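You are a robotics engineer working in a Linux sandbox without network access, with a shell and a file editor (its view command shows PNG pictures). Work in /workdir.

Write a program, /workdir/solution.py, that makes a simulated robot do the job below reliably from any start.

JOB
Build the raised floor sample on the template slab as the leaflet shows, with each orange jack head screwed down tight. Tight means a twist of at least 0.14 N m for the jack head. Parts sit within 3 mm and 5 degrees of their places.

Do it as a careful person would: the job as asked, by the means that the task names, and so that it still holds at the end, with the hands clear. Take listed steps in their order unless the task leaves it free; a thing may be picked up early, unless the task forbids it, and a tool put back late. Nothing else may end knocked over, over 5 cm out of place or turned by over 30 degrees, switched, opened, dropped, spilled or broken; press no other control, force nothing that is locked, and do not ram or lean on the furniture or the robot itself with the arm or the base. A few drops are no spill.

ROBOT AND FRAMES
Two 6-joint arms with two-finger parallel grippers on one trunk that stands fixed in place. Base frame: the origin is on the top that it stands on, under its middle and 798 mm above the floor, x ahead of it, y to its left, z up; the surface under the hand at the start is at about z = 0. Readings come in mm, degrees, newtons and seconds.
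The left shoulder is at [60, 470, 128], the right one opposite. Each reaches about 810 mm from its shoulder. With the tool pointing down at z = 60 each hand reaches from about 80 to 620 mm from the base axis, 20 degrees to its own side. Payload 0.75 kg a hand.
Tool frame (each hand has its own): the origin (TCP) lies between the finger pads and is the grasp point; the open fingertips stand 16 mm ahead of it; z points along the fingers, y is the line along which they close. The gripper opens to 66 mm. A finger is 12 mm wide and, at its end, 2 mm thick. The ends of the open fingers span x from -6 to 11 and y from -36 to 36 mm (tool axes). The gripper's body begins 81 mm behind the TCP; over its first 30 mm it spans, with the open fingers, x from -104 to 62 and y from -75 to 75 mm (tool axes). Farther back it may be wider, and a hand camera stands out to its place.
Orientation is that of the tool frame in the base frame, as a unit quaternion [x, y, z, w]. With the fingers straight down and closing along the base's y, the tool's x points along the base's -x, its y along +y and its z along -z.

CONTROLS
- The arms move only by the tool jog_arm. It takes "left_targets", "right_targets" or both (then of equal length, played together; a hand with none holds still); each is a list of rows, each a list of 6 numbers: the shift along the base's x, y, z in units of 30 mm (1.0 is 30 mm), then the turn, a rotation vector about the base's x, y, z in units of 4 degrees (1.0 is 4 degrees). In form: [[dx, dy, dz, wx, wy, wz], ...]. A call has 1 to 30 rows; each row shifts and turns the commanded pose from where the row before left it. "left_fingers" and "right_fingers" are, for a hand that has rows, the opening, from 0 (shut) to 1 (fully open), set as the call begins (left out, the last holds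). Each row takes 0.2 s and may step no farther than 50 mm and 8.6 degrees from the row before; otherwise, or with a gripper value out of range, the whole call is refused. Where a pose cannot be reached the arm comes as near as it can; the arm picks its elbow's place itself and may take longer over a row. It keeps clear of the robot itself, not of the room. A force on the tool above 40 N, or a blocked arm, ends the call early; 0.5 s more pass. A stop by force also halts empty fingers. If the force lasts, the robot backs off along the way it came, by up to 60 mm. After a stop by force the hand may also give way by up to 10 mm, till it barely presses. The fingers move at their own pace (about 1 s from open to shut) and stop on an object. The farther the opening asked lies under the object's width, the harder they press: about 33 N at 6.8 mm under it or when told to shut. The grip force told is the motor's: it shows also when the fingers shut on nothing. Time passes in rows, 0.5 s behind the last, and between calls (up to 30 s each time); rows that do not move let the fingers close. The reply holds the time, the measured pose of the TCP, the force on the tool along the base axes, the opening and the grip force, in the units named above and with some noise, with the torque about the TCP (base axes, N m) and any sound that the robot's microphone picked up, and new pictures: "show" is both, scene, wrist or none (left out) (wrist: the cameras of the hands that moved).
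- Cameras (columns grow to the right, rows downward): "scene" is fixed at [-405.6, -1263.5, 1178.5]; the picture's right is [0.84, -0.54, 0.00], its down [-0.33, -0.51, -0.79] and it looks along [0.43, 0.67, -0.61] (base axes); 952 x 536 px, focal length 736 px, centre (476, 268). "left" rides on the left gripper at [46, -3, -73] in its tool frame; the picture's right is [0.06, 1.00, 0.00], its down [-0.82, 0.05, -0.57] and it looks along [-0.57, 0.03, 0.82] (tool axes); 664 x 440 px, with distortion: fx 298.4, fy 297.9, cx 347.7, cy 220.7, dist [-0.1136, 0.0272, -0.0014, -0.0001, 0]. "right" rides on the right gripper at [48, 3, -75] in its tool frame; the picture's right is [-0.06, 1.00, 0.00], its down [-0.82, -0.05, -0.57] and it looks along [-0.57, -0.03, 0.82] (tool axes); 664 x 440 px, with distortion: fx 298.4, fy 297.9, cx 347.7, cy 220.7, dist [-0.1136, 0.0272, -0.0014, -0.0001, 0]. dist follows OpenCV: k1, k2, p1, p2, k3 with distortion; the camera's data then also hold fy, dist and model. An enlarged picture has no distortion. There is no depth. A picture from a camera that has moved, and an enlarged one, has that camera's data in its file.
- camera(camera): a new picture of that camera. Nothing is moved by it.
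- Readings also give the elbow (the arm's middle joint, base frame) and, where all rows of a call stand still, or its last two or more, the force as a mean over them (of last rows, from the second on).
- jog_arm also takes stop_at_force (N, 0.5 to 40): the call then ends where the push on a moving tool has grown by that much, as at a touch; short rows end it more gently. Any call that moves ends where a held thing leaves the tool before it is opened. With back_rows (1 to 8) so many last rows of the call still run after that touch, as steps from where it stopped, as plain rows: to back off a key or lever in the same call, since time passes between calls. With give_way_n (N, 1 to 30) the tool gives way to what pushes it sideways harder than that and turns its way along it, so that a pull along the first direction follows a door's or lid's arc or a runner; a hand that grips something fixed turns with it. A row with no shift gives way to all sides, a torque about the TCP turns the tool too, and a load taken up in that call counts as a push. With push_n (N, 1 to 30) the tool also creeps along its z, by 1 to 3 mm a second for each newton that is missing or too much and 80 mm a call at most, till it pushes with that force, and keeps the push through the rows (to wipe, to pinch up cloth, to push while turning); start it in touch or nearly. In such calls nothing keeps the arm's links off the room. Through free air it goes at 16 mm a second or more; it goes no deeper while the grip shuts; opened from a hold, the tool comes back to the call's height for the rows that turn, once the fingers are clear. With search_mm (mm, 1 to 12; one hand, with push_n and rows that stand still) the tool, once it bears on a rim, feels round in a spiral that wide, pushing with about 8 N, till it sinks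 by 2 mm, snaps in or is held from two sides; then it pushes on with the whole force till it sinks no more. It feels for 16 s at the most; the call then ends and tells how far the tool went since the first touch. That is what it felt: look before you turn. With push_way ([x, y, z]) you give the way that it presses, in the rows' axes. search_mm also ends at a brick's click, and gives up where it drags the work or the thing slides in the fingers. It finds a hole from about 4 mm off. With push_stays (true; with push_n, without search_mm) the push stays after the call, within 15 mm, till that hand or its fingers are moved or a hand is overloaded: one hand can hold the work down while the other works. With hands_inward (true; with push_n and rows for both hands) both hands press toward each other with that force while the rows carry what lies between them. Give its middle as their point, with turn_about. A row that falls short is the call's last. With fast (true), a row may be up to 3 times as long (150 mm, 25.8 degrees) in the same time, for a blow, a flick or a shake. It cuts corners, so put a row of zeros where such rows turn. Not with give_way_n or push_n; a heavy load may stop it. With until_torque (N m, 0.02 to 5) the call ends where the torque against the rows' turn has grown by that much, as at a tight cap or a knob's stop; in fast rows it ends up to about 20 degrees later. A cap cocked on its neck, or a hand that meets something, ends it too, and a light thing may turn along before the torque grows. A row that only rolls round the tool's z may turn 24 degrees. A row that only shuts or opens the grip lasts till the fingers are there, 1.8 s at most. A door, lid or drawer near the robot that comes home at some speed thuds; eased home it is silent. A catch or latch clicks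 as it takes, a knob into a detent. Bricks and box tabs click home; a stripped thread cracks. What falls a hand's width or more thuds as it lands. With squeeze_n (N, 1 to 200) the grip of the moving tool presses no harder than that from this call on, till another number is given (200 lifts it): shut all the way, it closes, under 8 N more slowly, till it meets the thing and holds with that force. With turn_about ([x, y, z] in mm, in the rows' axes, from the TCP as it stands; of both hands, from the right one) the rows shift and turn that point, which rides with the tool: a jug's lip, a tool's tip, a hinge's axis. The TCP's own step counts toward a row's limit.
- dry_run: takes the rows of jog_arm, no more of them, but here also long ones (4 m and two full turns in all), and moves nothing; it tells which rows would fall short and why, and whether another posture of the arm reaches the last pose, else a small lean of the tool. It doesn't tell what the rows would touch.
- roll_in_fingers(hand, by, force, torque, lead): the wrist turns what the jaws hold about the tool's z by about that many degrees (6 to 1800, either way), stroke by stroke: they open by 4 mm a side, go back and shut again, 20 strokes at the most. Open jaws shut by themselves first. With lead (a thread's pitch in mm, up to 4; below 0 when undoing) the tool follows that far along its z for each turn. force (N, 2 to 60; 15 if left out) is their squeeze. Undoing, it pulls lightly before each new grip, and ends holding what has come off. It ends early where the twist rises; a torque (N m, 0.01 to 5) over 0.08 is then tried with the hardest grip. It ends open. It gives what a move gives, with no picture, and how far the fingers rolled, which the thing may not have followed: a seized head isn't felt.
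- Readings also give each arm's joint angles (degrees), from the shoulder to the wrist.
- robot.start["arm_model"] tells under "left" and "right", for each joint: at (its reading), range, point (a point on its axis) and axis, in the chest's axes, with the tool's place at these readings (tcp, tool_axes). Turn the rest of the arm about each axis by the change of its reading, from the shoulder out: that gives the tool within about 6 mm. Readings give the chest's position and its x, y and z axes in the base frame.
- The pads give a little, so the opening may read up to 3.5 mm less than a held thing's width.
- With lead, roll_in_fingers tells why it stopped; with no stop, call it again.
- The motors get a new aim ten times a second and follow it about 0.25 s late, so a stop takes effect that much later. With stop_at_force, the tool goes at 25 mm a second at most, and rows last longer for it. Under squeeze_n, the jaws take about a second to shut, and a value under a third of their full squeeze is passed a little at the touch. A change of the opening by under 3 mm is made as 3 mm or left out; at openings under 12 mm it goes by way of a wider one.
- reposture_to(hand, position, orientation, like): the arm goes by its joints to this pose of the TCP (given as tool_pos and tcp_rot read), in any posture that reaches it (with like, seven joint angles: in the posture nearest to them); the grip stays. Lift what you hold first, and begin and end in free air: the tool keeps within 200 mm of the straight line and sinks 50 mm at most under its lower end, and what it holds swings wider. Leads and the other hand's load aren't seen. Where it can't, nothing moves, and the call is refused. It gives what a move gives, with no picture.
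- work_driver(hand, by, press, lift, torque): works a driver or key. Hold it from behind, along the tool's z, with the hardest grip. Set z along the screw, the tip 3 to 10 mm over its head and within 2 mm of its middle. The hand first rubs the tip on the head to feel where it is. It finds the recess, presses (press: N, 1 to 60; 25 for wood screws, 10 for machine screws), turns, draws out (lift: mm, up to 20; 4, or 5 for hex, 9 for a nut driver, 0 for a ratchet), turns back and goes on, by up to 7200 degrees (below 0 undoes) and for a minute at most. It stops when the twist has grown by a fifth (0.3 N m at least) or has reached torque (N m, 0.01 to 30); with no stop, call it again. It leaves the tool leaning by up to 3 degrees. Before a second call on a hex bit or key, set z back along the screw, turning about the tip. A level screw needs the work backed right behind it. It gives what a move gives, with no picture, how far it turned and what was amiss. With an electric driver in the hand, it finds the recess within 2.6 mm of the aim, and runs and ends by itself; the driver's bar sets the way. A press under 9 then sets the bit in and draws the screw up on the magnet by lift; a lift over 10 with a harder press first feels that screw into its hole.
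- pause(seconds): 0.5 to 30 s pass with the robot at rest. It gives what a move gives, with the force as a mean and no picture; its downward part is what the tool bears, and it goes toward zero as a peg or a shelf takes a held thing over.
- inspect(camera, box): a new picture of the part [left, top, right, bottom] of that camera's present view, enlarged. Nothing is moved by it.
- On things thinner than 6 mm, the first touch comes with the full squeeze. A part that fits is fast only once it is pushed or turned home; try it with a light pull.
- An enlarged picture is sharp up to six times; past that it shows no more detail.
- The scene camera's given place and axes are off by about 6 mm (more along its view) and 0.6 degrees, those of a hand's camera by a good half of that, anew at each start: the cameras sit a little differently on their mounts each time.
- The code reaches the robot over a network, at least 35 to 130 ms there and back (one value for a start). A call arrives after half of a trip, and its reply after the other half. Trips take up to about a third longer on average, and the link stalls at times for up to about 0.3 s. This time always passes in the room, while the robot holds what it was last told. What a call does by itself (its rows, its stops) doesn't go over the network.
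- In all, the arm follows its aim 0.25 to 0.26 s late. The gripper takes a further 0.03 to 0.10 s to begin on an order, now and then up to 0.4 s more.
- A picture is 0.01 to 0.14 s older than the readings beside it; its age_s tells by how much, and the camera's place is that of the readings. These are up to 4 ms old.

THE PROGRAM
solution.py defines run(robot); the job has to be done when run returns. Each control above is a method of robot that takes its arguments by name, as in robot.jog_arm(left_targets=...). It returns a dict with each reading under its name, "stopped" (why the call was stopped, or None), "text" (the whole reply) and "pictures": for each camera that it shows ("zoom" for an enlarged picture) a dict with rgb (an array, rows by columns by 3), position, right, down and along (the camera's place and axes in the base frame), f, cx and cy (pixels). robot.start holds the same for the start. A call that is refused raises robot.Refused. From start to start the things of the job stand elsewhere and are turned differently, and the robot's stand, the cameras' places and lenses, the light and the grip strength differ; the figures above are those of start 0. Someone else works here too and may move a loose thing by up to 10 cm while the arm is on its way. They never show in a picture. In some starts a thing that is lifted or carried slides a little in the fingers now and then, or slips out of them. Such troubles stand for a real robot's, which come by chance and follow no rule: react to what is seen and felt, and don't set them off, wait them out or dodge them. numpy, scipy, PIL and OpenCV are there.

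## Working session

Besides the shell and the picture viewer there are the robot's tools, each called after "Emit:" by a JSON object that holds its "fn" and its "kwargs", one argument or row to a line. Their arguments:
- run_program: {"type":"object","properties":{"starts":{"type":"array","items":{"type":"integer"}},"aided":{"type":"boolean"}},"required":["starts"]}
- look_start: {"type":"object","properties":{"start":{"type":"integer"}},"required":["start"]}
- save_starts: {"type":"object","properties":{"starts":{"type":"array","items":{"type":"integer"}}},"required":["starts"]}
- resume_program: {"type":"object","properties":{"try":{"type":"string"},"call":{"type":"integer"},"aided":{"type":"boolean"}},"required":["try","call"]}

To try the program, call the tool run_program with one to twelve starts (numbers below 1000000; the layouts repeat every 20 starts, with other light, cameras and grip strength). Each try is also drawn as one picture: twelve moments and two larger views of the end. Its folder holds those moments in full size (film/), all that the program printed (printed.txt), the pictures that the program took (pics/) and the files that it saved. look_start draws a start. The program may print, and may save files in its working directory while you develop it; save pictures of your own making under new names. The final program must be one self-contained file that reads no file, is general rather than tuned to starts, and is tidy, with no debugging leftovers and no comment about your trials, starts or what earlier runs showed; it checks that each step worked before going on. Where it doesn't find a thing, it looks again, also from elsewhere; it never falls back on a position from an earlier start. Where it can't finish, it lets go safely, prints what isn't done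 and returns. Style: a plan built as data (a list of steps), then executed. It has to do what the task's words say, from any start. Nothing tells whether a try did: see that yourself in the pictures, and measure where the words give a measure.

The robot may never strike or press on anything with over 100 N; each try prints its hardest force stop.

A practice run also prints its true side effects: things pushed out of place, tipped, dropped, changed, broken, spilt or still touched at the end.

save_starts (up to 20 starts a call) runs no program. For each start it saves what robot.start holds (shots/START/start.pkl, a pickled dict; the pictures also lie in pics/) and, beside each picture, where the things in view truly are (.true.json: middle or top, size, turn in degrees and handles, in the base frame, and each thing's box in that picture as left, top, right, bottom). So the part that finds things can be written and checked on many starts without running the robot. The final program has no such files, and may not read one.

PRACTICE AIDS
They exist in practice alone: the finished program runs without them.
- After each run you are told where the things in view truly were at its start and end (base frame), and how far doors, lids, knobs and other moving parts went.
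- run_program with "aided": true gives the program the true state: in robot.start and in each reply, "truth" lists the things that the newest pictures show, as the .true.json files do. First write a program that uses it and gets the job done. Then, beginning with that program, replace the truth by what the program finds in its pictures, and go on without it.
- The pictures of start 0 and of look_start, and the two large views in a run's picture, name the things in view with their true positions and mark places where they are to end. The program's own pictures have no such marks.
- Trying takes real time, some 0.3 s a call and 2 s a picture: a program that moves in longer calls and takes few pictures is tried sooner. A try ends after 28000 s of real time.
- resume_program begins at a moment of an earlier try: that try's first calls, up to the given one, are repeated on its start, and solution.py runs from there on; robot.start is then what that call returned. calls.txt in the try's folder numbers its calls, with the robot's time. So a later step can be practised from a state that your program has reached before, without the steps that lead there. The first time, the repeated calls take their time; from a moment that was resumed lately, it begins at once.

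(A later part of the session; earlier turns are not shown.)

```bash
cd /workdir; cat src/a_geom.py src/b_solid.py src/c_parts.py
```

```text
"""Builds the raised floor sample: feet into the slab, heads into the feet, battens, floorboards.

The hand cameras do the measuring. Solid models of the parts are fitted to the edges in their
pictures; the slab serves as the gauge against which each arm's readings are corrected.
Lengths are in mm, angles in degrees, poses are 4 x 4 matrices in the base frame.
"""
import itertools
from dataclasses import dataclass

import cv2
import numpy as np
from scipy import ndimage
from scipy.optimize import least_squares, linear_sum_assignment
from scipy.spatial import ConvexHull
from scipy.spatial.transform import Rotation


class Mishap(Exception):
    """A step did not go as it should; it may be tried again."""


# ---------------------------------------------------------------- poses

UP = np.array([0.0, 0.0, 1.0])


def rot(vector):
    """Rotation matrix of a rotation vector in degrees."""
    return cv2.Rodrigues(np.radians(np.array(vector, float)))[0]


def rotvec(matrix):
    return np.degrees(Rotation.from_matrix(matrix[:3, :3]).as_rotvec())


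def pose(position=(0, 0, 0), rotation=np.eye(3)):
    result = np.eye(4)
    result[:3, :3], result[:3, 3] = rotation, position
    return result


def flat(x, y, z, yaw=0.0):
    return pose((x, y, z), rot((0, 0, yaw)))


def inv(T):
    return pose(-T[:3, :3].T @ T[:3, 3], T[:3, :3].T)


def apply(T, points):
    return np.asarray(points, float) @ T[:3, :3].T + T[:3, 3]


def shifted(T, offset):
    return pose(T[:3, 3] + offset, T[:3, :3])


def raised(T, height):
    return shifted(T, UP * height)


def motion(step, pivot):
    """The shift step[:3] together with the turn step[3:] about the pivot."""
    R = rot(step[3:])
    return pose(pivot + step[:3] - R @ pivot, R)


def nudged(T, step):
    return motion(step, T[:3, 3]) @ T


def difference(A, B):
    """The shift and the turn that lead from pose B to pose A."""
    return np.r_[A[:3, 3] - B[:3, 3], rotvec(A[:3, :3] @ B[:3, :3].T)]


def norm(vector):
    return float(np.linalg.norm(vector))


def unit(vectors):
    return vectors / np.maximum(np.linalg.norm(vectors, axis=-1, keepdims=True), 1e-9)


def yaw_of(T):
    return float(np.degrees(np.arctan2(T[1, 0], T[0, 0])))


def tilt_of(T):
    return float(np.degrees(np.arccos(np.clip(T[2, 2], -1, 1))))


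def wrap(angle, period=360.0):
    return (angle + period / 2) % period - period / 2


# ---------------------------------------------------------------- solid models

PINE, CONCRETE, TEAL, BENCH, ORANGE, WALNUT, BLACK, HOLE, FINGER, UNKNOWN = range(10)
COLOURS = np.array([(205, 168, 112), (150, 142, 135), (75, 115, 110), (140, 80, 45), (215, 85, 40),
                    (145, 88, 52), (42, 41, 43), (28, 20, 12), (36, 33, 32), (100, 100, 100)], float)


class Block:
    """A convex solid, given by its corners."""

    def __init__(self, corners, material, edges=True):
        self.corners = corners = np.asarray(corners, float)
        hull = ConvexHull(corners)
        planes = np.unique(hull.equations.round(5) + 0.0, axis=0)
        self.normals, self.offsets, self.material = planes[:, :3], planes[:, 3], material
        self.centre = (corners.min(0) + corners.max(0)) / 2
        self.radius = np.linalg.norm(corners - self.centre, axis=1).max()
        on = np.abs(corners @ self.normals.T + self.offsets) < 0.01
        self.lines = [(corners[i], corners[j]) for i, j in itertools.combinations(hull.vertices, 2)
                      if edges and (on[i] & on[j]).sum() >= 2]

    def hit(self, eye, rays):
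        """Distance along each ray to the surface (inf for a miss), and the normal there."""
        slope = rays @ self.normals.T
        t = -(self.normals @ eye + self.offsets) / np.where(np.abs(slope) < 1e-9, 1e-9, slope)
        enter = np.where(slope <= -1e-9, t, -np.inf)
        near, far = enter.max(1), np.where(slope > -1e-9, t, np.inf).min(1)
        return np.where((near < far) & (near > 0), near, np.inf), self.normals[enter.argmax(1)]

    def outline(self, eye, pitch):
        return [line_samples(a, b, eye, pitch) for a, b in self.lines]


class Round:
    """An upright cylinder."""

    def __init__(self, x, y, r, z0, z1, material, edges=True):
        self.axis, self.r, self.z, self.material, self.edges = np.array([x, y], float), r, (z0, z1), material, edges
        self.centre, self.radius = np.array([x, y, (z0 + z1) / 2]), np.hypot(r, (z1 - z0) / 2)
        self.corners = np.array([(x + r * np.cos(a), y + r * np.sin(a), z) for a in np.arange(16) * np.pi / 8
                                 for z in self.z])

    def hit(self, eye, rays):
        o, d = eye[:2] - self.axis, rays[:, :2]
        a, b = np.maximum((d * d).sum(1), 1e-12), d @ o
        square = b * b - a * (o @ o - self.r ** 2)
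        root = np.sqrt(np.maximum(square, 0))
        ends = (np.array(self.z) - eye[2]) / np.where(np.abs(rays[:, 2:]) < 1e-9, 1e-9, rays[:, 2:])
        side, cap = (-b - root) / a, ends.min(1)
        near, far = np.maximum(side, cap), np.minimum((-b + root) / a, ends.max(1))
        radial = np.c_[(o + side[:, None] * d) / self.r, np.zeros(len(d))]
        normal = np.where((side > cap)[:, None], radial, -np.sign(rays[:, 2:]) * UP)
        return np.where((square > 0) & (near < far) & (near > 0), near, np.inf), normal

    def outline(self, eye, pitch):
        if not self.edges:
            return []
        count = int(np.clip(2 * np.pi * self.r / (pitch * norm(eye - self.centre)), 16, 160))
        angle = np.arange(count) * 2 * np.pi / count
        ring, along = np.c_[np.cos(angle), np.sin(angle)], np.c_[-np.sin(angle), np.cos(angle), np.zeros(count)]
        tall = self.z[1] - self.z[0] > 1
        curves = [(np.c_[self.axis + self.r * ring, np.full(count, z)], along) for z in self.z[0 if tall else 1:]]
        o = eye[:2] - self.axis
        if tall and norm(o) > self.r:
            for side in (-1, 1):
                a = np.arctan2(o[1], o[0]) + side * np.arccos(self.r / norm(o))
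                foot = self.axis + self.r * np.array([np.cos(a), np.sin(a)])
                curves.append(line_samples(np.r_[foot, self.z[0]], np.r_[foot, self.z[1]], eye, pitch))
        return curves


def box(x, y, z, material, edges=True):
    return Block(list(itertools.product(x, y, z)), material, edges)


def line_samples(a, b, eye, pitch):
    """Points on a line, evenly spread as seen from the eye, and its direction at each."""
    da, db = norm(a - eye), norm(b - eye)
    count = int(np.clip(norm((a - eye) / da - (b - eye) / db) / pitch + 0.5, 0, 300))
    s = (np.arange(count) + 0.5) / max(count, 1)
    s = s * da / (s * da + (1 - s) * db)
    return a + s[:, None] * (b - a), np.tile(unit(b - a), (count, 1))


def cast(scene, eye, rays):
    """What each unit ray meets first in a list of (solids, pose): distance, material, normal, list index."""
    depth, material = np.full(len(rays), np.inf), np.full(len(rays), UNKNOWN)
    normal, owner = np.zeros((len(rays), 3)), np.full(len(rays), -1)
    for index, (solids, T) in enumerate(scene):
        local_eye, local_rays = apply(inv(T), eye), rays @ T[:3, :3]
        for solid in solids:
            to = solid.centre - local_eye
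            clear = to @ to - solid.radius ** 2
            some = np.flatnonzero(local_rays @ to > np.sqrt(clear)) if clear > 0 else np.arange(len(rays))
            if len(some):
                t, n = solid.hit(local_eye, local_rays[some])
                nearer = t < depth[some]
                some = some[nearer]
                depth[some], material[some], owner[some] = t[nearer], solid.material, index
                normal[some] = n[nearer] @ T[:3, :3].T
    return depth, material, normal, owner


# Each model stands on z = 0 with its long side along x; the slab's origin is the middle of its top.
POCKETS = [(x, y) for x in (-60.0, 60.0) for y in (-95.0, 95.0)]
POCKET_DEPTH, POCKET_HALF, SLAB_HEIGHT, MAT_HEIGHT = 6.0, 30.65, 26.0, 9.0
FINGERTIP = np.array([4.1, 0.0, 15.7])


def slab_solids(length=138.9, width=103.85):
    xs = np.array([-width, -60 - POCKET_HALF, -60 + POCKET_HALF, 60 - POCKET_HALF, 60 + POCKET_HALF, width])
    ys = np.array([-length, -95 - POCKET_HALF, -95 + POCKET_HALF, 95 - POCKET_HALF, 95 + POCKET_HALF, length])
    z = (-POCKET_DEPTH, 0)
    return ([box((-105, 105), (-140, 140), (-SLAB_HEIGHT, -POCKET_DEPTH), CONCRETE)]
            + [box(x, (-length, length), z, PINE) for x in xs.reshape(3, 2)]
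            + [box(x, y, z, PINE) for x in xs[1:5].reshape(2, 2) for y in ys.reshape(3, 2)])


def hole(x, r, z):
    return Round(x, 0, r, z - 0.05, z + 0.02, HOLE)


def finger_wedges(opening, length, margin=0.0):
    """The ends of both fingers in the tool frame, grown by the margin."""
    return [Block([(x, side * (opening / 2 + y), FINGERTIP[2] + margin - back) for back in (0, length)
                   for x in (FINGERTIP[0] - 4.9 - 0.17 * back - margin, FINGERTIP[0] + 4.9 + 0.255 * back + margin)
                   for y in (-margin, 1.85 + 0.265 * back + margin)], FINGER) for side in (-1, 1)]


def finger_cover(opening, margin=2.0):
    """Solids that cover all that the hand's camera sees of the fingers."""
    return finger_wedges(opening, 84, margin) + [
        Block([(x + margin, side * (opening / 2 + y), z) for y in (-margin, 30)
               for x, z in ((18, -30), (27, -42), (35, -54), (31, -68), (0, -68))], FINGER) for side in (-1, 1)]


@dataclass(eq=False)
class Kind:
    """A kind of thing: how it looks, how it may lie, how it is held and how it joins the others."""
    name: str
    solids: list
    material: int
    symmetry: float             # a turn about its own z that leaves it as it was
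    face: float                 # the height of its broadest outline
    tumbles: tuple = ()         # turns that bring it from upright into its other resting poses
    width: float = 0.0          # between the fingers
    hold: float = 0.0           # the height at which it is taken ...
    pad: tuple = (0, 0, 0)      # ... by this point of the fingers
    offsets: tuple = (0,)       # how far from its middle it may be taken
    lean: float = 45.0          # how far the hand may lean over it
    depth: float = 0.0          # how far it slides into its seat
    push: float = 3.5           # the force at which it counts as down
    drop: float = 2.0           # how much of that may be left when the fingers open
    sockets: tuple = ((0, 0, 0),)   # its points that come to lie on pegs of the layer below
    pegs: tuple = ()

    def __post_init__(self):
        self.corners = np.vstack([solid.corners for solid in self.solids])
        self.middle = (self.corners.min(0) + self.corners.max(0)) / 2
        self.radius = np.linalg.norm(self.corners - self.middle, axis=1).max()
        self.turns = [flat(0, 0, 0, yaw) for yaw in np.arange(0, 360, self.symmetry)]
        self.round, self.long = self.symmetry < 90, self.symmetry > 90

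    def resting(self, tumble=(0, 0, 0), yaw=0.0):
        """Its pose when it lies on z = 0 with its middle over the origin."""
        R = rot((0, 0, yaw)) @ rot(tumble)
        return pose(np.r_[-(R @ self.middle)[:2], -(self.corners @ R[2]).min()], R)

    def like(self, T, other):
        """Of the poses that look the same as T, the one turned most like the other."""
        R = T[:3, :3].T @ other[:3, :3]
        angle = np.degrees(np.arctan2(R[1, 0] - R[0, 1], R[0, 0] + R[1, 1]))
        return T @ flat(0, 0, 0, angle if self.round else angle - wrap(angle, self.symmetry))


SLAB = Kind("slab", slab_solids(), PINE, symmetry=180, face=SLAB_HEIGHT,
            pegs=tuple((x, y, -POCKET_DEPTH) for x, y in POCKETS))
FOOT = Kind("jack foot", [box((-30, 30), (-30, 30), (0, 4), BLACK), Round(0, 0, 21, 4, 39.8, BLACK),
                          hole(0, 15.2, 39.8)],
            BLACK, symmetry=90, face=10, tumbles=((0, 104, 0),),
            width=41, hold=26, depth=POCKET_DEPTH, pegs=((0, 0, 33),))
HEAD = Kind("jack head", [Round(0, 0, 13.3, 1, 20.5, ORANGE), Round(0, 0, 26, 20.5, 34, ORANGE),
                          Round(0, 0, 6, 34, 49, ORANGE)],
            ORANGE, symmetry=30, face=28, tumbles=((0, 57, 0), (0, 90, 0), (0, 138, 0)),
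            width=51.5, hold=27, depth=7, drop=2.5, pegs=((0, 0, 34),))
BATTEN = Kind("batten", [box((-125, 125), (-18, 18), (0, 29.6), PINE), hole(-95, 6.75, 29.6), hole(95, 6.75, 29.6),
                         Round(-28.5, 0, 4, 29.6, 42.6, PINE, False), Round(28.5, 0, 4, 29.6, 42.6, PINE, False)],
              PINE, symmetry=180, face=22, tumbles=((90, 0, 0),),
              width=35.5, hold=17, pad=(2, 0, 4), offsets=(0, -15), lean=30, depth=18, push=7, drop=3,
              sockets=((-95, 0, 0), (95, 0, 0)), pegs=((-28.5, 0, 30), (28.5, 0, 30)))
BOARD = Kind("floorboard", [box((-88, 88), (-27.5, 27.5), (0, 14.6), WALNUT), hole(-60, 4.4, 14.6), hole(60, 4.4, 14.6)],
             WALNUT, symmetry=180, face=12,
             width=54, hold=11, pad=(4, 0, 12), offsets=(0, -15, -30), lean=38, depth=15, push=5, drop=10,
             sockets=((-60, 0, 0), (60, 0, 0)))
LAYERS = [SLAB, FOOT, HEAD, BATTEN, BOARD]
THREAD_PITCH, THREAD_LENGTH = 4.0, 12.4

# What the slab lies on and the leaflet that stands behind it, in the slab's frame.
GROUND = [box((-150, 450), (-430, 430), (-35, -26), TEAL), box((-400, 900), (-700, 900), (-60, -35), BENCH, False)]
LEAFLET = [box((243 + 0.4 * z, 440), (-210, 210), (-26, z - 6), UNKNOWN, False) for z in range(0, 260, 20)]
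```

```bash
cd /workdir; cat src/d_fit.py src/d_search.py
```

```text
# ---------------------------------------------------------------- fitting models to pictures


def tone(rgb):
    """Colour as two log ratios, which shade hardly changes, and a lightly weighted log brightness."""
    logs = np.log(rgb + 14.0)
    return np.stack([logs[..., 0] - logs[..., 1], logs[..., 2] - logs[..., 1], 0.25 * logs.mean(-1)], -1)


TONES = tone(COLOURS)


class View:
    """A picture without distortion, and the pose T of its camera."""

    def __init__(self, picture, gains=1.0):
        self.f, self.centre = picture["f"], np.array([picture["cx"], picture["cy"]]) - 0.5
        axes = np.c_[picture["right"], picture["down"], picture["along"]]
        self.T = pose(picture["position"], Rotation.from_matrix(axes).as_matrix())
        self.image = cv2.GaussianBlur((picture["rgb"] * gains).astype(np.float32), (0, 0), 1.0)
        self.size = np.array(self.image.shape[1::-1])
        self.blind = []

    @property
    def eye(self):
        return self.T[:3, 3]

    def project(self, points):
        local = apply(inv(self.T), points)
        return self.centre + self.f * local[..., :2] / np.maximum(local[..., 2:], 1e-3)

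    def rays(self, pixels):
        xy = (np.asarray(pixels, float) - self.centre) / self.f
        return unit(np.concatenate([xy, np.ones_like(xy[..., :1])], -1)) @ self.T[:3, :3].T

    def on_level(self, pixels, z):
        rays = self.rays(pixels)
        return self.eye + rays * (z - self.eye[2]) / np.minimum(rays[..., 2:], -1e-3)

    def inside(self, pixels, margin=4):
        return ((pixels > margin) & (pixels < self.size - 1 - margin)).all(-1)

    def sample(self, pixels):
        grid = pixels.astype(np.float32)
        colours = cv2.remap(self.image, grid[..., 0], grid[..., 1], cv2.INTER_CUBIC, borderMode=cv2.BORDER_REPLICATE)
        return np.maximum(colours, 0)

    def hidden(self, pixels):
        """Which pixels the hand covers; its solids are kept in the camera's frame."""
        return cast([(solids, self.T @ T) for solids, T in self.blind], self.eye, self.rays(pixels))[3] >= 0


@dataclass
class Edges:
    """Points where a model should show an edge in a view, and the edges found across each of them."""
    view: View
    points: np.ndarray
    across: np.ndarray
    start: np.ndarray
    worth: np.ndarray
    offsets: np.ndarray
    merits: np.ndarray


def find_edges(view, bodies, others, reach, spacing):
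    """Look up to reach pixels to either side of every visible edge of the bodies."""
    points, along = [np.zeros((0, 3))], [np.zeros((0, 3))]
    for solids, T in bodies:
        eye = apply(inv(T), view.eye)
        for solid in solids:
            for p, d in solid.outline(eye, spacing / view.f):
                points.append(apply(T, p))
                along.append(d @ T[:3, :3].T)
    points, along = np.vstack(points), np.vstack(along)
    pixels = view.project(points)
    keep = view.inside(pixels) & ((points - view.eye) @ view.T[:3, 2] > 20)
    points, along, pixels = points[keep], along[keep], pixels[keep]
    along = unit(view.project(points + 0.1 * along) - pixels)
    across = np.c_[-along[:, 1], along[:, 0]]
    distance = np.linalg.norm(points - view.eye, axis=1)
    sides = [cast(bodies + others, view.eye, view.rays(pixels + s * across)) for s in (-0.2, 0.2, -2.5, 2.5)]
    (d0, m0, n0, _), (d1, m1, n1, _) = sides[:2]
    near = 0.5 + 4 * np.sqrt(distance / view.f)
    keep = (np.abs(np.minimum(d0, d1) - distance) < near) & ~view.hidden(pixels)
    with np.errstate(invalid="ignore"):
        keep &= (m0 != m1) | ((n0 * n1).sum(1) < 0.7) | (np.abs(d0 - d1) > near)
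    alone = np.all([(a[1] == b[1]) & ((a[2] * b[2]).sum(1) > 0.5) for a, b in zip(sides[:2], sides[2:])], axis=0)
    if not keep.any():
        return None
    points, pixels, along, across, m0, m1, alone = (a[keep] for a in (points, pixels, along, across, m0, m1, alone))
    span = np.arange(-int(reach) - 4, int(reach) + 5)
    line = pixels[:, None] + span[:, None] * across[:, None]
    profile = sum(view.sample(line + s * along[:, None]) for s in (-2.0, 0.0, 2.0)) / 3
    slope = np.linalg.norm(profile[:, 2:] - profile[:, :-2], axis=2)
    before, here, after = slope[:, 1:-3], slope[:, 2:-2], slope[:, 3:-1]
    peak = (here >= before) & (here > after) & view.inside(line[:, 3:-3], 2)
    offsets = span[3:-3] + 0.5 * (before - after) / np.minimum(before - 2 * here + after, -1e-6) * peak
    tones = tone(profile)
    change = tones[:, 6:] - tones[:, :-6]
    wanted = TONES[m1] - TONES[m0]
    contrast = np.linalg.norm(wanted, axis=1)
    agreement = np.maximum((change * unit(wanted)[:, None]).sum(2), 0)
    coloured = (np.minimum(agreement / np.minimum(0.5 * contrast + 1e-6, 0.25)[:, None], 1)
                * agreement / (np.linalg.norm(change, axis=2) + 1e-6))
    crease = (contrast < 0.13) | (m0 == UNKNOWN) | (m1 == UNKNOWN)
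    strength = here / (here + 0.04 * profile[:, 3:-3].mean(2) + 3)
    merits = peak * strength ** 2 * np.where(crease[:, None], 0.4, coloured)
    best = np.argsort(-merits, axis=1)[:, :5]
    return Edges(view, points, across, pixels, np.where(crease, 0.4, 1.0) * np.where(alone, 1.0, 0.15),
                 np.take_along_axis(offsets, best, 1), np.take_along_axis(merits, best, 1))


def edge_terms(edges, M, pivot, width):
    """For the model moved by M: each point's way to its edge, the trust in it and its derivative."""
    view, points = edges.view, apply(M, edges.points)
    pixels = view.project(points)
    ways = edges.offsets - ((pixels - edges.start) * edges.across).sum(1)[:, None]
    weights = edges.merits * np.exp(-0.5 * (ways / width) ** 2)
    total = weights.sum(1)
    way = (weights * ways).sum(1) / (total + 1e-12)
    gradient = np.c_[view.f * edges.across, -((pixels - view.centre) * edges.across).sum(1)] @ view.T[:3, :3].T
    gradient /= ((points - view.eye) @ view.T[:3, 2])[:, None]
    return way, total / (total + 0.12), np.c_[gradient, np.radians(np.cross(points - pivot, gradient))]


@dataclass
class Fit:
    """The motion that lays a model on the pictures, and how well they bear it out."""
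    M: np.ndarray
    support: float
    count: float
    information: np.ndarray


def fit(views, bodies, others, spread, pivot, reach, spacing=6.0):
    """Move the bodies as one, within the given spread (shifts, then turns about the pivot), onto their edges.

    reach is how far from its place in the pictures the model may start, in mm at the bodies.
    """
    prior = np.diag(1.0 / np.square(spread))
    M, found, information = np.eye(4), [], np.zeros((6, 6))
    scales = [view.f / norm(view.eye - bodies[0][1][:3, 3]) for view in views]
    widest = max(reach * max(scales), 4.0)
    stages = max(2, int(np.ceil(np.log(widest / 1.5) / np.log(3))))
    ladder = np.geomspace(widest, 1.5, stages + 1)
    for wide, narrow in zip(ladder, ladder[1:]):
        moved = [(solids, M @ T) for solids, T in bodies]
        found = [(find_edges(view, moved, others, max(1.3 * wide * scale / max(scales), 4), spacing), scale)
                 for view, scale in zip(views, scales)]
        found = [(edges, scale / max(scales)) for edges, scale in found if edges]
        if not found:
            return Fit(M, 0.0, 0.0, information)
        further = np.eye(4)
        for width in np.geomspace(0.7 * wide, 0.6 * narrow, 7):
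            centre = apply(further @ M, pivot)
            information, pull = np.zeros((6, 6)), np.zeros(6)
            for edges, share in found:
                own = max(width * share, 0.9)
                way, trust, J = edge_terms(edges, further, centre, own)
                weighted = J.T * trust * edges.worth / (1.5 * own) ** 2
                information, pull = information + weighted @ J, pull + weighted @ way
            so_far = np.r_[centre - pivot, rotvec(further @ M)]
            further = motion(np.linalg.solve(information + prior, pull - prior @ so_far), centre) @ further
        M = further @ M
    trust = np.concatenate([edge_terms(edges, further, pivot, 1.3)[1] for edges, _ in found])
    weight = np.concatenate([edges.worth for edges, _ in found])
    return Fit(M, float(trust @ weight / weight.sum()), float(trust @ weight), information)



# ---------------------------------------------------------------- finding things in a picture

CELL = 2.5
TABLE = np.array([(150.0, -720.0), (720.0, 720.0)])


def paint(canvas, low, points, value):
    """Fill the outline of the points on a map whose first cell lies at low."""
    cells = np.round((points[:, 1::-1] - low[::-1]) / CELL * 8).astype(np.int32)
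    cv2.fillConvexPoly(canvas, cv2.convexHull(cells), float(value), shift=3)


class Relief:
    """The heights of some bodies over the table, each grown sideways by the margin."""

    def __init__(self, bodies, margin=0.0):
        self.heights = np.zeros(((TABLE[1] - TABLE[0]) / CELL).astype(int), np.float32)
        for corners in sorted((apply(T, solid.corners) for solids, T in bodies for solid in solids),
                              key=lambda corners: corners[:, 2].max()):
            paint(self.heights, TABLE[0], corners, corners[:, 2].max())
        size = 2 * int(margin / CELL) + 1
        self.heights = cv2.dilate(self.heights, cv2.getStructuringElement(cv2.MORPH_ELLIPSE, (size, size)))
        self.levels = np.unique(self.heights)

    def under(self, points):
        cells = np.clip(np.round((points[..., :2] - TABLE[0]) / CELL), 0, np.array(self.heights.shape) - 1).astype(int)
        return self.heights[cells[..., 0], cells[..., 1]]

    def clearance(self, points):
        return float((points[..., 2] - self.under(points)).min())


def evidence(view, material, known, low, high, level):
    """A map of the view on a level: which way the colour comes nearer to the material's, and how near it is."""
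    grid = np.stack(np.meshgrid(*(np.arange(a, b, CELL) for a, b in zip(low, high)), [level], indexing="ij"), -1)
    pixels = view.project(grid[:, :, 0])
    unlike = np.linalg.norm(tone(view.sample(np.clip(pixels, -1, 2000))) - TONES[material], axis=2)
    slope = -np.dstack(np.gradient(cv2.GaussianBlur(unlike, (0, 0), 0.8)))
    slope /= np.linalg.norm(slope, axis=2, keepdims=True) + 0.02
    coarse = pixels[::2, ::2].reshape(-1, 2)
    free = view.inside(coarse)
    free[free] = ~view.hidden(coarse[free]) & (cast(known, view.eye, view.rays(coarse[free]))[3] < 0)
    free = np.kron(free.reshape(pixels[::2, ::2].shape[:2]), np.ones((2, 2)))[:len(pixels), :pixels.shape[1], None]
    return (np.dstack([slope, np.clip(1.5 - unlike / 0.4, -1, 1)]) * free).astype(np.float32)


def stencil(kind, T, eye, level, centre, half):
    """What the evidence around the centre is like if a thing of the kind lies at T."""
    mask = np.zeros((2 * half + 1, 2 * half + 1), np.float32)
    for solid in kind.solids:
        rays = apply(T, solid.corners) - eye
        paint(mask, centre[:2] - half * CELL, eye + rays * (level - eye[2]) / rays[:, 2:], 1)
    slope = np.dstack(np.gradient(cv2.GaussianBlur(mask, (0, 0), 0.8)))
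    return np.dstack([0.7 * slope / np.linalg.norm(slope, axis=2).sum(), 0.3 * mask / mask.sum()]).astype(np.float32)


@dataclass
class Find:
    """A pose at which a thing may lie, with how well its outline and its edges suit the picture."""
    kind: Kind
    T: np.ndarray
    likeness: float
    support: float = 0.0

    @property
    def middle(self):
        return apply(self.T, self.kind.middle)

    @property
    def score(self):
        return (self.likeness + self.support) / 2 - (0.05 if tilt_of(self.T) > 30 else 0.0)


def refit(view, kind, T, others, shift, turn, spin, reach):
    """Fit one thing, starting from T; it may be shifted, tilted and spun by about so much."""
    spread = [shift] * 3 + [turn, turn, 0.01 if kind.round and tilt_of(T) < 20 else spin]
    found = fit([view], [(kind.solids, T)], others, spread, apply(T, kind.middle), reach, 4)
    return found.M @ T, found.support * min(found.count / 15, 1)


def search(view, kind, known, ground, area, most, expected=None, least=0.45):
    """Find things of a kind within the area. The known bodies are passed over; the ground bears things."""
    step = min(np.degrees(8 / kind.radius), 18)
    yaws = [0] if kind.round else np.arange(0, kind.symmetry - step / 2, step)
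    half, play, level = int(1.3 * kind.radius / CELL) + 3, 8, MAT_HEIGHT + kind.face
    rim = half + play
    field = evidence(view, kind.material, known, area[0] - rim * CELL, area[1] + (rim + 1) * CELL, level)
    relief = Relief(known + ground)
    core = kind.middle + 0.3 * (kind.corners - kind.middle)

    def place(cell):
        return np.r_[area[0] + CELL * cell, level]

    def along_sight(point, z):
        return view.eye + (point - view.eye) * (z - view.eye[2]) / (point[2] - view.eye[2])

    def alighted(T, cell):
        """The resting pose T on the line of sight through the cell, as low as the things under it allow."""
        for z in relief.levels:
            there = shifted(T, np.r_[along_sight(place(cell), z + kind.face)[:2], z])
            if z > 130 or relief.under(apply(there, core)).max() <= z:
                break
        return there

    def scores(T, cell):
        patch = field[cell[0]:cell[0] + 2 * rim + 1, cell[1]:cell[1] + 2 * rim + 1]
        return cv2.matchTemplate(patch, stencil(kind, T, view.eye, level, place(cell), half), cv2.TM_CCORR)

    def matched(T, cell):
        table = scores(alighted(T, cell), cell)
        best = np.unravel_index(table.argmax(), table.shape)
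        return Find(kind, alighted(T, cell + best - play), float(table.max()))

    def fitted(guess):
        T, support = refit(view, kind, guess.T, known + ground, 5, 3, 8, 9)
        cell = cell_of(T)
        return Find(kind, T, float(scores(T, cell)[play - 1:play + 2, play - 1:play + 2].max()), support)

    def cell_of(T):
        cell = np.round((along_sight(apply(T, kind.middle), level)[:2] - area[0]) / CELL).astype(int)
        return np.clip(cell, 0, np.array(field.shape[:2]) - 2 * rim - 1)

    blurred = cv2.GaussianBlur(field, (0, 0), 1.0)
    rough = np.max([cv2.matchTemplate(blurred, stencil(kind, kind.resting(yaw=yaw), UP * 1e5, 0, np.zeros(3), half),
                                      cv2.TM_CCORR) for yaw in yaws], axis=0)[play:-play, play:-play]
    peaks = np.argwhere((rough == ndimage.maximum_filter(rough, int(1.2 * kind.radius / CELL))) & (rough > least / 2))
    finds = [] if expected is None else [fitted(Find(kind, expected, 0.0))]
    for cell in sorted(peaks, key=lambda cell: -rough[tuple(cell)])[:most]:
        ways = [[kind.resting(yaw=yaw) for yaw in yaws]]
        ways += [[kind.resting(tumble, yaw) for yaw in np.arange(0, 360, step)] for tumble in kind.tumbles]
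        tried = []
        for way in ways:
            guess = max((matched(T, cell) for T in way), key=lambda find: find.likeness)
            if guess.likeness > max([least] + [find.likeness - 0.03 for find in tried]):
                tried.append(fitted(guess))
            if guess.likeness < least - 0.15 or any(find.score > 0.75 for find in tried):
                break
        finds += sorted(tried, key=lambda find: find.score)[-1:]
    return sorted(finds, key=lambda find: -find.score)
```

```bash
cd /workdir; cat devtail.py; cat mock.py; cat nt.sh mk.sh build.sh; nproc; free -g
```

```text
# ================= dev harness
import time as wall, pickle, base64, zlib, traceback, sys
np.set_printoptions(suppress=True,precision=1,linewidth=220)
LOG=[];_f=None;MAXCALLS=1800;MAXWALL=5000;MAXSTOPS=10;STOPS=[];T0=wall.time();NOW=[0.];RESUME=None;UNTIL=99;BASE=0
class Watchdog(BaseException): pass
def note(*a):
    global _f
    if _f is None: _f=open('notes.txt','w')
    print('[%d t%.0f w%.0f]'%(BASE+len(LOG),NOW[0],wall.time()-T0),*[round(float(x),2) if isinstance(x,(float,np.floating)) else x for x in a],file=_f,flush=True)
class Logged:
    def __init__(s,robot): s._r=robot;s.start=robot.start;s.Refused=robot.Refused
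    def __getattr__(s,name):
        f=getattr(s._r,name)
        def call(**k):
            if len(LOG)>MAXCALLS or len(STOPS)>MAXSTOPS or wall.time()-T0>MAXWALL: raise Watchdog()
            w=wall.time();r=f(**k);NOW[0]=r.get('time_s',NOW[0])
            if 'force' in str(r.get('stopped')): STOPS.append(1)
            d={a:b for a,b in r.items() if a not in('pictures','arm_model')};d['wall']=wall.time()-w
            LOG.append((BASE+len(LOG)+1,name,k,d,{c:{a:b for a,b in p.items() if a!='rgb'} for c,p in r.get('pictures',{}).items()}))
            e={k:v for k,v in r.items() if k not in('stopped','text','time_s','pictures','truth','chest position','chest axes') and not k.startswith(('left_','right_')) and 'allow a turn' not in k}
            if r.get('stopped') or e: note('   !',name,r.get('stopped'),e)
            return r
        return call
def P6(T): return np.r_[T[:3,3],tilt_of(T),yaw_of(T)]
def spy(owner,name,after,before=None):
    f=getattr(owner,name) if owner else globals()[name]
    def g(*a,**k):
        if before: before(*a,**k)
        r=f(*a,**k)
        if after: after(r,*a,**k)
        return r
    setattr(owner,name,g) if owner else globals().__setitem__(name,g)
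def lean(T): return 180-tilt_of(T)
spy(Arm,'sight_slab',lambda r,a,*_:note('  slab',a.name,r[1].support,int(r[1].count)))
spy(Arm,'sight_fingers',lambda r,a,*_:note('  fingers',r.support,difference(r.M,np.eye(4))[:3]))
spy(Builder,'gauge',lambda r,b,*_:[note('cal',a.name,a.model.values,'chi',float((a.calibrate(b.site.slab.T)**2).sum()),'slab',P6(b.site.slab.T)) for a in b.arms])
spy(Builder,'survey',lambda r,b,*_:[note('  has',p.kind.name,P6(p.T)) for p in b.site.parts if p.place is None])
spy(Site,'search',lambda r,s,v,k,*_:note('   search',k.name,' | '.join('%.2f(%.2f) %s t%d'%(f.score,f.support,f.middle.round(),tilt_of(f.T)) for f in r if f.score>.45)))
spy(None,'allot',lambda w,*_:note('  way',w.cost,w.arm.name,P6(w.part.T),'lean',lean(w.pick),lean(w.put),'yaw',round(wrap(yaw_of(w.pick)+180)),round(wrap(yaw_of(w.put)+180)),'grip',w.grip[:3,3],'leeway',w.arm.leeway(w.pick),w.arm.leeway(w.put)))
spy(None,'righting',lambda w,*_:note('  righting',w.cost,w.arm.name,'lean',lean(w.pick),lean(w.grip)))
spy(None,'setting_down',lambda r,s,a,p,h:note('  setting_down',r[0],r[1] is not None and (P6(r[1]@h),lean(r[1]))))
spy(Arm,'descend',lambda r,a,g:note('  down',difference(a.tool,g),'F',a.thrust))
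spy(Builder,'take',lambda r,b,a,*_:note('  took',a.opening,a.reply[a.name+'_gripper_force']))
_ex=[0]
spy(Builder,'examine',lambda r,b,v:note('  held',difference(inv(_ex[0])@b.hold.T,np.eye(4)),'w',b.hold.arm.opening),lambda b,v:_ex.__setitem__(0,b.hold.T))
_in=[0]
spy(None,'refit',lambda r,v,k,T,*_:_in[0] or note('    refit',k.name,r[1],difference(r[0],T)))
spy(None,'search',lambda *a,**k:_in.__setitem__(0,0),lambda *a,**k:_in.__setitem__(0,1))
_lf=[]
spy(None,'fit',lambda r,*a,**k:(_lf.append(r),_lf.__setitem__(slice(None),_lf[-2:])))
spy(Site,'locate',lambda r,s,v,p:note('    locate',[(round(f.support,2),int(f.count)) for f in _lf],'slab',P6(s.slab.T),'corr',np.r_[apply(r,p.middle)-p.middle,rotvec(r)]),lambda *a:_lf.clear())
_hist=[]
spy(Arm,'jog',lambda r,a,*_,**k:_hist.append((a.tool,a.thrust)))
spy(Arm,'lower',lambda r,a,g,*_:note('  lower',r,' '.join('%.1f,%.1f,%.1f,%.1f:%.0f'%(*difference(T,g)[[0,1,2,5]],F) for T,F in _hist[-14:])),lambda *a:_hist.clear())
spy(Builder,'measure',lambda r,b,a,p,*g:note('  measured',p.kind.name,P6(inv(b.site.slab.T)@p.T)))
spy(Builder,'press',None,lambda *a:note('  press'))
spy(Builder,'set_down',None,lambda *a:note('  set_down'))
spy(Builder,'refind',None,lambda *a:note('  refind'))
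def print(*a,_p=print,**k):
    if 'file' not in k: note('MISHAP',*a,[(round(f.support,2),int(f.count)) for f in _lf])
    _p(*a,**k)
def snapshot(b):
    return dict(arms=[(a.model.values,a.mount,a.aim,a.gains,{k:v for k,v in a.lens.items() if k!='rgb'}) for a in b.arms],busy=[b.arms.index(a) for a in b.busy],
                ground=b.site.ground[1],slab=b.site.slab.T,parts=[(LAYERS.index(p.kind),p.T,p.place) for p in b.site.parts],call=BASE+len(LOG))
def restore(b,s):
    for a,(v,m,aim,g,lens) in zip(b.arms,s['arms']): a.mount=m;a.model=Calibration(v,a.shoulder,m);a.aim=aim;a.gains=g
    b.busy=[b.arms[i] for i in s['busy']];b.site=Site(s['ground']);b.site.slab.T=s['slab'];b.site.parts=[Part(LAYERS[k],T,pl) for k,T,pl in s['parts']]
SNAPS={};_attempt=Builder.attempt
def attempt(b,step):
    global BASE
    i=[s is step for s in PLAN].index(True)
    if RESUME:
        if i<RESUME['step']: return True
        if i==RESUME['step']: restore(b,RESUME);BASE=RESUME['call']
    if i>=UNTIL: return True
    if b.site: SNAPS[i]=dict(snapshot(b),step=i)
    note('STEP',i,step);return _attempt(b,step)
Builder.attempt=attempt
_run=run
def run(robot):
    if RESUME:
        robot.start['pictures']={n:dict(a[4],rgb=np.zeros((440,664,3),np.uint8)) for n,a in zip(('right','left'),RESUME['arms'])}
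    try: _run(Logged(robot))
    except BaseException: print(traceback.format_exc()[-700:])
    finally:
        note('END');pickle.dump(LOG,open('log.pkl','wb'));pickle.dump(SNAPS,open('snaps.pkl','wb'))
"""crude stand-in robot: ideal kinematics, ray-cast pictures; for catching logic and reach errors"""
import sys,json,pickle,os,importlib.util
sp=importlib.util.spec_from_file_location('sol',os.environ.get('SOL','/workdir/solution.py'));S=importlib.util.module_from_spec(sp);sys.modules['sol']=S;sp.loader.exec_module(S)
from sol import *
K={'jack foot':FOOT,'jack head':HEAD,'pine batten':BATTEN,'drilled floorboard':BOARD}
class Mock:
    class Refused(Exception): pass
    def __init__(s,n):
        st=pickle.load(open('/workdir/shots/%d/start.pkl'%n,'rb'));s.start=st;s.t=0
        t=json.load(open('/workdir/shots/%d/pics/000_scene.true.json'%n));t=t if isinstance(t,list) else t['things']
        c=[e for e in t if e['name']=='template slab'][0]['centre'];s.S=flat(c[0],c[1],35);s.parts=[]
        for e in t:
            if e['name'] in K:
                k=K[e['name']];T=k.resting((0,57,0) if e['tilt']>30 else (0,0,0),e['yaw']+(90 if k is BOARD else 0))
                s.parts.append([k,shifted(T,np.r_[e['centre'][:2],9 if abs(e['centre'][1]-c[1])<445 and e['tilt']<30 else 0])])
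        s.aim={h:pose(st[h+'_tool_pos'],Rotation.from_quat(st[h+'_tcp_rot']).as_matrix()) for h in('left','right')};s.at=dict(s.aim)
        s.mount={h:inv(s.aim[h])@View(st['pictures'][h]).T for h in s.aim};s.w={h:66. for h in s.aim};s.held={h:None for h in s.aim};s.F={h:0 for h in s.aim}
    def reply(s,**k):
        r=dict(time_s=s.t,stopped=None,text='',pictures={});r.update(k)
        for h in s.aim: r.update({h+'_tool_pos':s.at[h][:3,3].tolist(),h+'_tcp_rot':Rotation.from_matrix(s.at[h][:3,:3]).as_quat().tolist(),h+'_grip_width':s.w[h],h+'_wrist_force':[0,0,s.F[h]],h+'_gripper_force':0})
        return r
    def floor(s,p):
        k,T=p;l=inv(s.S)@T
        if abs(l[0,3])<100 and abs(l[1,3])<130: return {FOOT:29,HEAD:62,BATTEN:83.6,BOARD:113.6}[k]
        return 9+p[1][2,3]-apply(T,k.corners)[:,2].min() if abs(l[1,3])<420 and tilt_of(T)<30 else -5
    def jog_arm(s,**k):
        h='left' if 'left_targets' in k else 'right';sh=np.array([60,470 if h=='left' else -470,128.]);s.t+=.6;out={}
        if h+'_fingers' in k:
            w=66*k[h+'_fingers']
            if s.held[h] and w>s.w[h]+2: s.held[h][0][1][2,3]=min(s.held[h][0][1][2,3],s.floor(s.held[h][0])) if s.floor(s.held[h][0])>0 else s.held[h][0][1][2,3];s.held[h]=None
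            if not s.held[h]:
                s.w[h]=w
                for p in s.parts:
                    d=apply(inv(s.at[h]),apply(p[1],(0,0,p[0].hold)))
                    if w==0 and abs(d[1])<6 and norm(d-p[0].pad)<(36 if p[0].radius>60 else 6) and abs((s.at[h]@[*p[0].pad,1])[2]-apply(p[1],(0,0,p[0].hold))[2])<5: s.held[h]=(p,inv(s.at[h])@p[1]);s.w[h]=p[0].width
        for row in k[h+'_targets']:
            d=np.array(row)*(30,30,30,4,4,4);assert norm(d[:3])<=50 and norm(d[3:])<=8.6,d
            s.aim[h]=s.at[h]=nudged(s.aim[h],d);s.t+=.2;s.F[h]=0
            q=backward(s.aim[h],sh)
            if q[2]<30 or (q>JOINT_RANGE[:,1]+5).any() or (q<JOINT_RANGE[:,0]-5).any(): out={'out of reach':q.round().tolist()}
            if s.held[h]:
                p,T=s.held[h];p[1]=s.at[h]@T;up=s.floor(p)-p[1][2,3]
                if 0<up<20: s.at[h]=raised(s.aim[h],up);s.F[h]=up;p[1]=s.at[h]@T
                cl=Relief([(q[0].solids,q[1]) for q in s.parts if q is not p]+[(SLAB.solids,s.S),(LEAFLET,s.S)]).clearance(apply(p[1],p[0].corners))
                if cl<5 and norm(d[:2])>8: S.note('MOCK low carry',cl)
        return s.reply(**out)
    def roll_in_fingers(s,hand,**k):
        p=min(s.parts,key=lambda p:norm(apply(p[1],(0,0,27))-s.at[hand][:3,3]));assert p[0] is HEAD
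        p[1][2,3]=49.6;s.aim[hand]=s.at[hand]=raised(s.at[hand],-12);s.t+=85
        return s.reply(stopped='the twist at the wrist rose to the torque asked for')
    def inspect(s,camera,box):
        L=s.start['pictures'][camera];z=664/(box[2]-box[0]);T=s.at[camera]@s.mount[camera]
        p=dict(f=L['f']*z*.88,cx=(L['cx']-box[0])*z,cy=(L['cy']-box[1])*z,position=T[:3,3],right=T[:3,0],down=T[:3,1],along=T[:3,2],rgb=np.zeros((440,664,3),np.uint8));v=View(p)
        px=np.mgrid[0:664,0:440].transpose(2,1,0).reshape(-1,2)
        d,m,n,o=cast([(GROUND,s.S),(LEAFLET[::4],s.S),(SLAB.solids,s.S),(finger_wedges(s.w[camera],80),s.at[camera])]+[(k.solids,T) for k,T in s.parts],v.eye,v.rays(px))
        p['rgb']=np.clip(COLOURS[m]*(.7+.35*n@unit(np.array([.3,.5,.8])))[:,None]+np.random.randn(len(m),3),0,255).reshape(440,664,3).astype(np.uint8)
        cv2.imwrite('p%03d.png'%(len(S.LOG)+1),p['rgb'][...,::-1])
        return dict(pictures={'zoom':p})
if __name__=='__main__':
    n=int(sys.argv[1]);os.makedirs('/workdir/mock/%d'%n,exist_ok=True);os.chdir('/workdir/mock/%d'%n)
    m=Mock(n);S.run(m)
    for k,T in m.parts: S.note('FINAL',k.name,P6(inv(m.S)@T))
#!/bin/sh
# nt.sh run [width] : filtered notes
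grep -v '! inspect' runs/$1/notes.txt | sed 's/jack //g; s/ w[0-9]*\]/]/; s/  */ /g' | cut -c1-${2:-200}
#!/bin/sh
# mk.sh [extra.py ...] -> solution.py (program + dev harness)
./build.sh; cat lib.py devtail.py "$@" > solution.py; python3 -c "import ast;ast.parse(open('solution.py').read())"
#!/bin/bash
cd /workdir; cat src/*.py > lib.py
2
               total        used        free      shared  buff/cache   available
Mem:               3           0           3           0           0           3
Swap:              0           0           0
```

```bash
cd /workdir; cat t33.py; cat dv.py; cat t32.py
```

```text
# replay of the gauge step on recorded pictures
import sys,time,dv,numpy as np
from lib import *
np.set_printoptions(suppress=True,precision=1,linewidth=220)
run=sys.argv[1];L,P=dv.load('runs/'+run);lo,hi=int(sys.argv[2]),int(sys.argv[3])
class R: pass
r=R();j=json=None
import pickle
s0=dict(L[0][3]);s0['pictures']={h:dv.pic(f'runs/{run}/pics/000_{h}.png') for h in('left','right')}
st={}
for h in('left','right'):
    pass
r.start=s0
SN=pickle.load(open('runs/'+run+'/snaps.pkl','rb'))
arms={h:Arm(r,h) for h in('right','left')}
nom=pickle.load(open('runs/013_start22/snaps.pkl','rb'))[1]['arms']
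for i,h in enumerate(arms):
    a=arms[h];a.mount=(SN[1]['arms'] if SN else nom)[i][1];a.model=Calibration(a.model.values,a.shoulder,a.mount)
slab=None;mat=[([box(*TABLE.T,(0,MAT_HEIGHT),TEAL,False)],np.eye(4))];seen={h:0 for h in arms}
for p in P:
    if not lo<=p['n']<=hi: continue
    a=arms[p['cam']];a.take(p['read']);seen[a.name]+=1;v=a.view_of(p);t=time.time()
    if seen[a.name]==1: a.balance(v);continue
    if p['f']>400: f=a.sight_fingers(v);a.calibrate(slab);print('fingers',round(f.support,2));continue
    if not a.sightings:
        for find in search(v,SLAB,[],mat,np.array([(200.,-320.),(520.,320.)]),2,least=.3):
            T=levelled(SLAB.like(find.T,np.eye(4)),35);v=a.view_of(p)
            s,f=a.sight_slab(v,T,mat,6);print(p['n'],'find',T[:3,3],round(f.support,2),int(f.count))
            if f.support>.55: break
        slab=T if slab is None else slab
    else: s,f=a.sight_slab(v,slab,[(GROUND,slab)],6 if len(a.sightings)<3 else 3)
    a.sightings.append(s);e=a.calibrate(slab)
    if a.name=='right': slab=levelled(inv(a.model.base)@slab,35);e=a.calibrate(slab)
    print(p['n'],a.name,'%.2f %d'%(f.support,f.count),'chi %.0f'%(e@e),np.linalg.norm(e[18:18+6*len(a.sightings)].reshape(-1,6),axis=1),'%.1fs'%(time.time()-t))
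    if len(a.sightings)==7: print(a.model.values,e[:18],e[-3:],slab[:3,3])
import cv2,numpy as np,pickle,glob,json
def load(run):
    L=pickle.load(open(run+'/log.pkl','rb'))
    fs=sorted(f for f in glob.glob(run+'/pics/*.png') if not f.split('/')[-1].startswith('000'))
    js=[json.load(open(f[:-4]+'.json')) for f in fs]
    out=[];last=None;used=set()
    for n,name,k,r,pics in L:
        if 'left_tool_pos' in r: last=r
        for c,p in pics.items():
            for i,(f,j) in enumerate(zip(fs,js)):
                if i not in used and f.endswith(c+'.png') and np.allclose(j['position'],p['position']) and abs(j['cx']-p['cx'])<.01 and abs(j.get('age_s',0)-p.get('age_s',0))<1e-6:
                    used.add(i);p=dict(p);p['rgb']=cv2.imread(f)[...,::-1].copy();p['n']=n;p['cam']=k.get('camera',c);p['read']=last;p['file']=f;out.append(p);break
    return L,out
def mont(ims,cols,path,scale=1):
    h=max(i.shape[0] for i in ims);w=max(i.shape[1] for i in ims)
    ims=[np.pad(i,((0,h-i.shape[0]),(0,w-i.shape[1]),(0,0))) for i in ims]
    while len(ims)%cols: ims.append(np.zeros_like(ims[0]))
    m=np.vstack([np.hstack(ims[i:i+cols]) for i in range(0,len(ims),cols)])
    if scale!=1: m=cv2.resize(m,None,fx=scale,fy=scale,interpolation=cv2.INTER_AREA if scale<1 else cv2.INTER_CUBIC)
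    cv2.imwrite(path,m[...,::-1])
def draw(view,bodies,others,spacing=5,scale=1):
    import lib
    im=np.clip(view.image,0,255).astype(np.uint8).copy()
    if scale!=1: im=cv2.resize(im,None,fx=scale,fy=scale,interpolation=cv2.INTER_CUBIC)
    e=lib.find_edges(view,bodies,others,4,spacing)
    if e is None: return im
    way,trust,_=lib.edge_terms(e,np.eye(4),np.zeros(3),1.3)
    for p,t,c in zip(e.start,trust,e.worth<.5):
        q=((p+.5)*scale-.5)*16
        cv2.circle(im,(int(q[0]),int(q[1])),20,((0,255,255) if c else (0,255,0)) if t>.4 else ((255,0,255) if c else (255,0,0)),-1,cv2.LINE_AA,4)
    return im
def tool(r,h):
    import lib
    return lib.pose(r[h+'_tool_pos'],lib.Rotation.from_quat(r[h+'_tcp_rot']).as_matrix())
def pic(f):
    p={k:np.array(v) if isinstance(v,list) else v for k,v in json.load(open(f[:-4]+'.json')).items()};p['rgb']=cv2.imread(f)[...,::-1].copy();return p
def tune(make,par,groups,steps=(.6,.3,.15,.07),width=1.2,fixed={}):
    """groups: list of dict(views,T,others,spread,pivot); coordinate descent on the shape's sizes"""
    import lib
    def score(par,keep=False):
        S=make(**par,**fixed);tot=0
        for g in groups:
            sc=max(v.f/lib.norm(v.eye-g['T'][:3,3]) for v in g['views'])
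            f=lib.fit(g['views'],[(S,g['T'])],g['others'],g['spread'],g['T'][:3,3],4/sc,spacing=5)
            T=f.M@g['T']
            if keep: g['T']=T
            for v in g['views']:
                e=lib.find_edges(v,[(S,T)],g['others'],4,3)
                if e: tot+=(e.merits*np.exp(-.5*(e.offsets/width)**2)).max(1).mean()
        return tot
    for st in steps:
        score(par,True);best=score(par)
        for rep in range(2):
          for k in par:
            for sg in(1,-1):
                moved=False
                while True:
                    q=dict(par);q[k]=round(par[k]+sg*st,3);s=score(q)
                    if s>best: best,par,moved=s,q,True
                    else: break
                if moved: break
        print(st,round(best,3),par,flush=True)
    score(par,True)
    return par
import pickle,numpy as np,dv,sys,glob
from lib import *
np.set_printoptions(suppress=True,precision=1,linewidth=220)
for run in sys.argv[1:]:
  L=pickle.load(open(f'{run}/log.pkl','rb'));prev=None
  for i,name,k,d,p in L:
    if name=='roll_in_fingers':
        h=k['hand'];A=dv.tool(prev,h);B=dv.tool(d,h)
        print(run[-7:],i,h,A[:3,3],'moved',difference(B,A),'q5 %.0f->%.0f'%(prev[h+'_joint angles'][-1],d[h+'_joint angles'][-1]),'%.0fs'%(d['time_s']-prev['time_s']),d.get('fingers rolled'),d.get('strokes'),(d['stopped'] or '')[:25],'w',d[h+'_grip_width'],d[h+'_wrist_force'],d[h+'_torque'])
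        last=d
    if 'left_tool_pos' in d: prev=d
print(last['text'])
```

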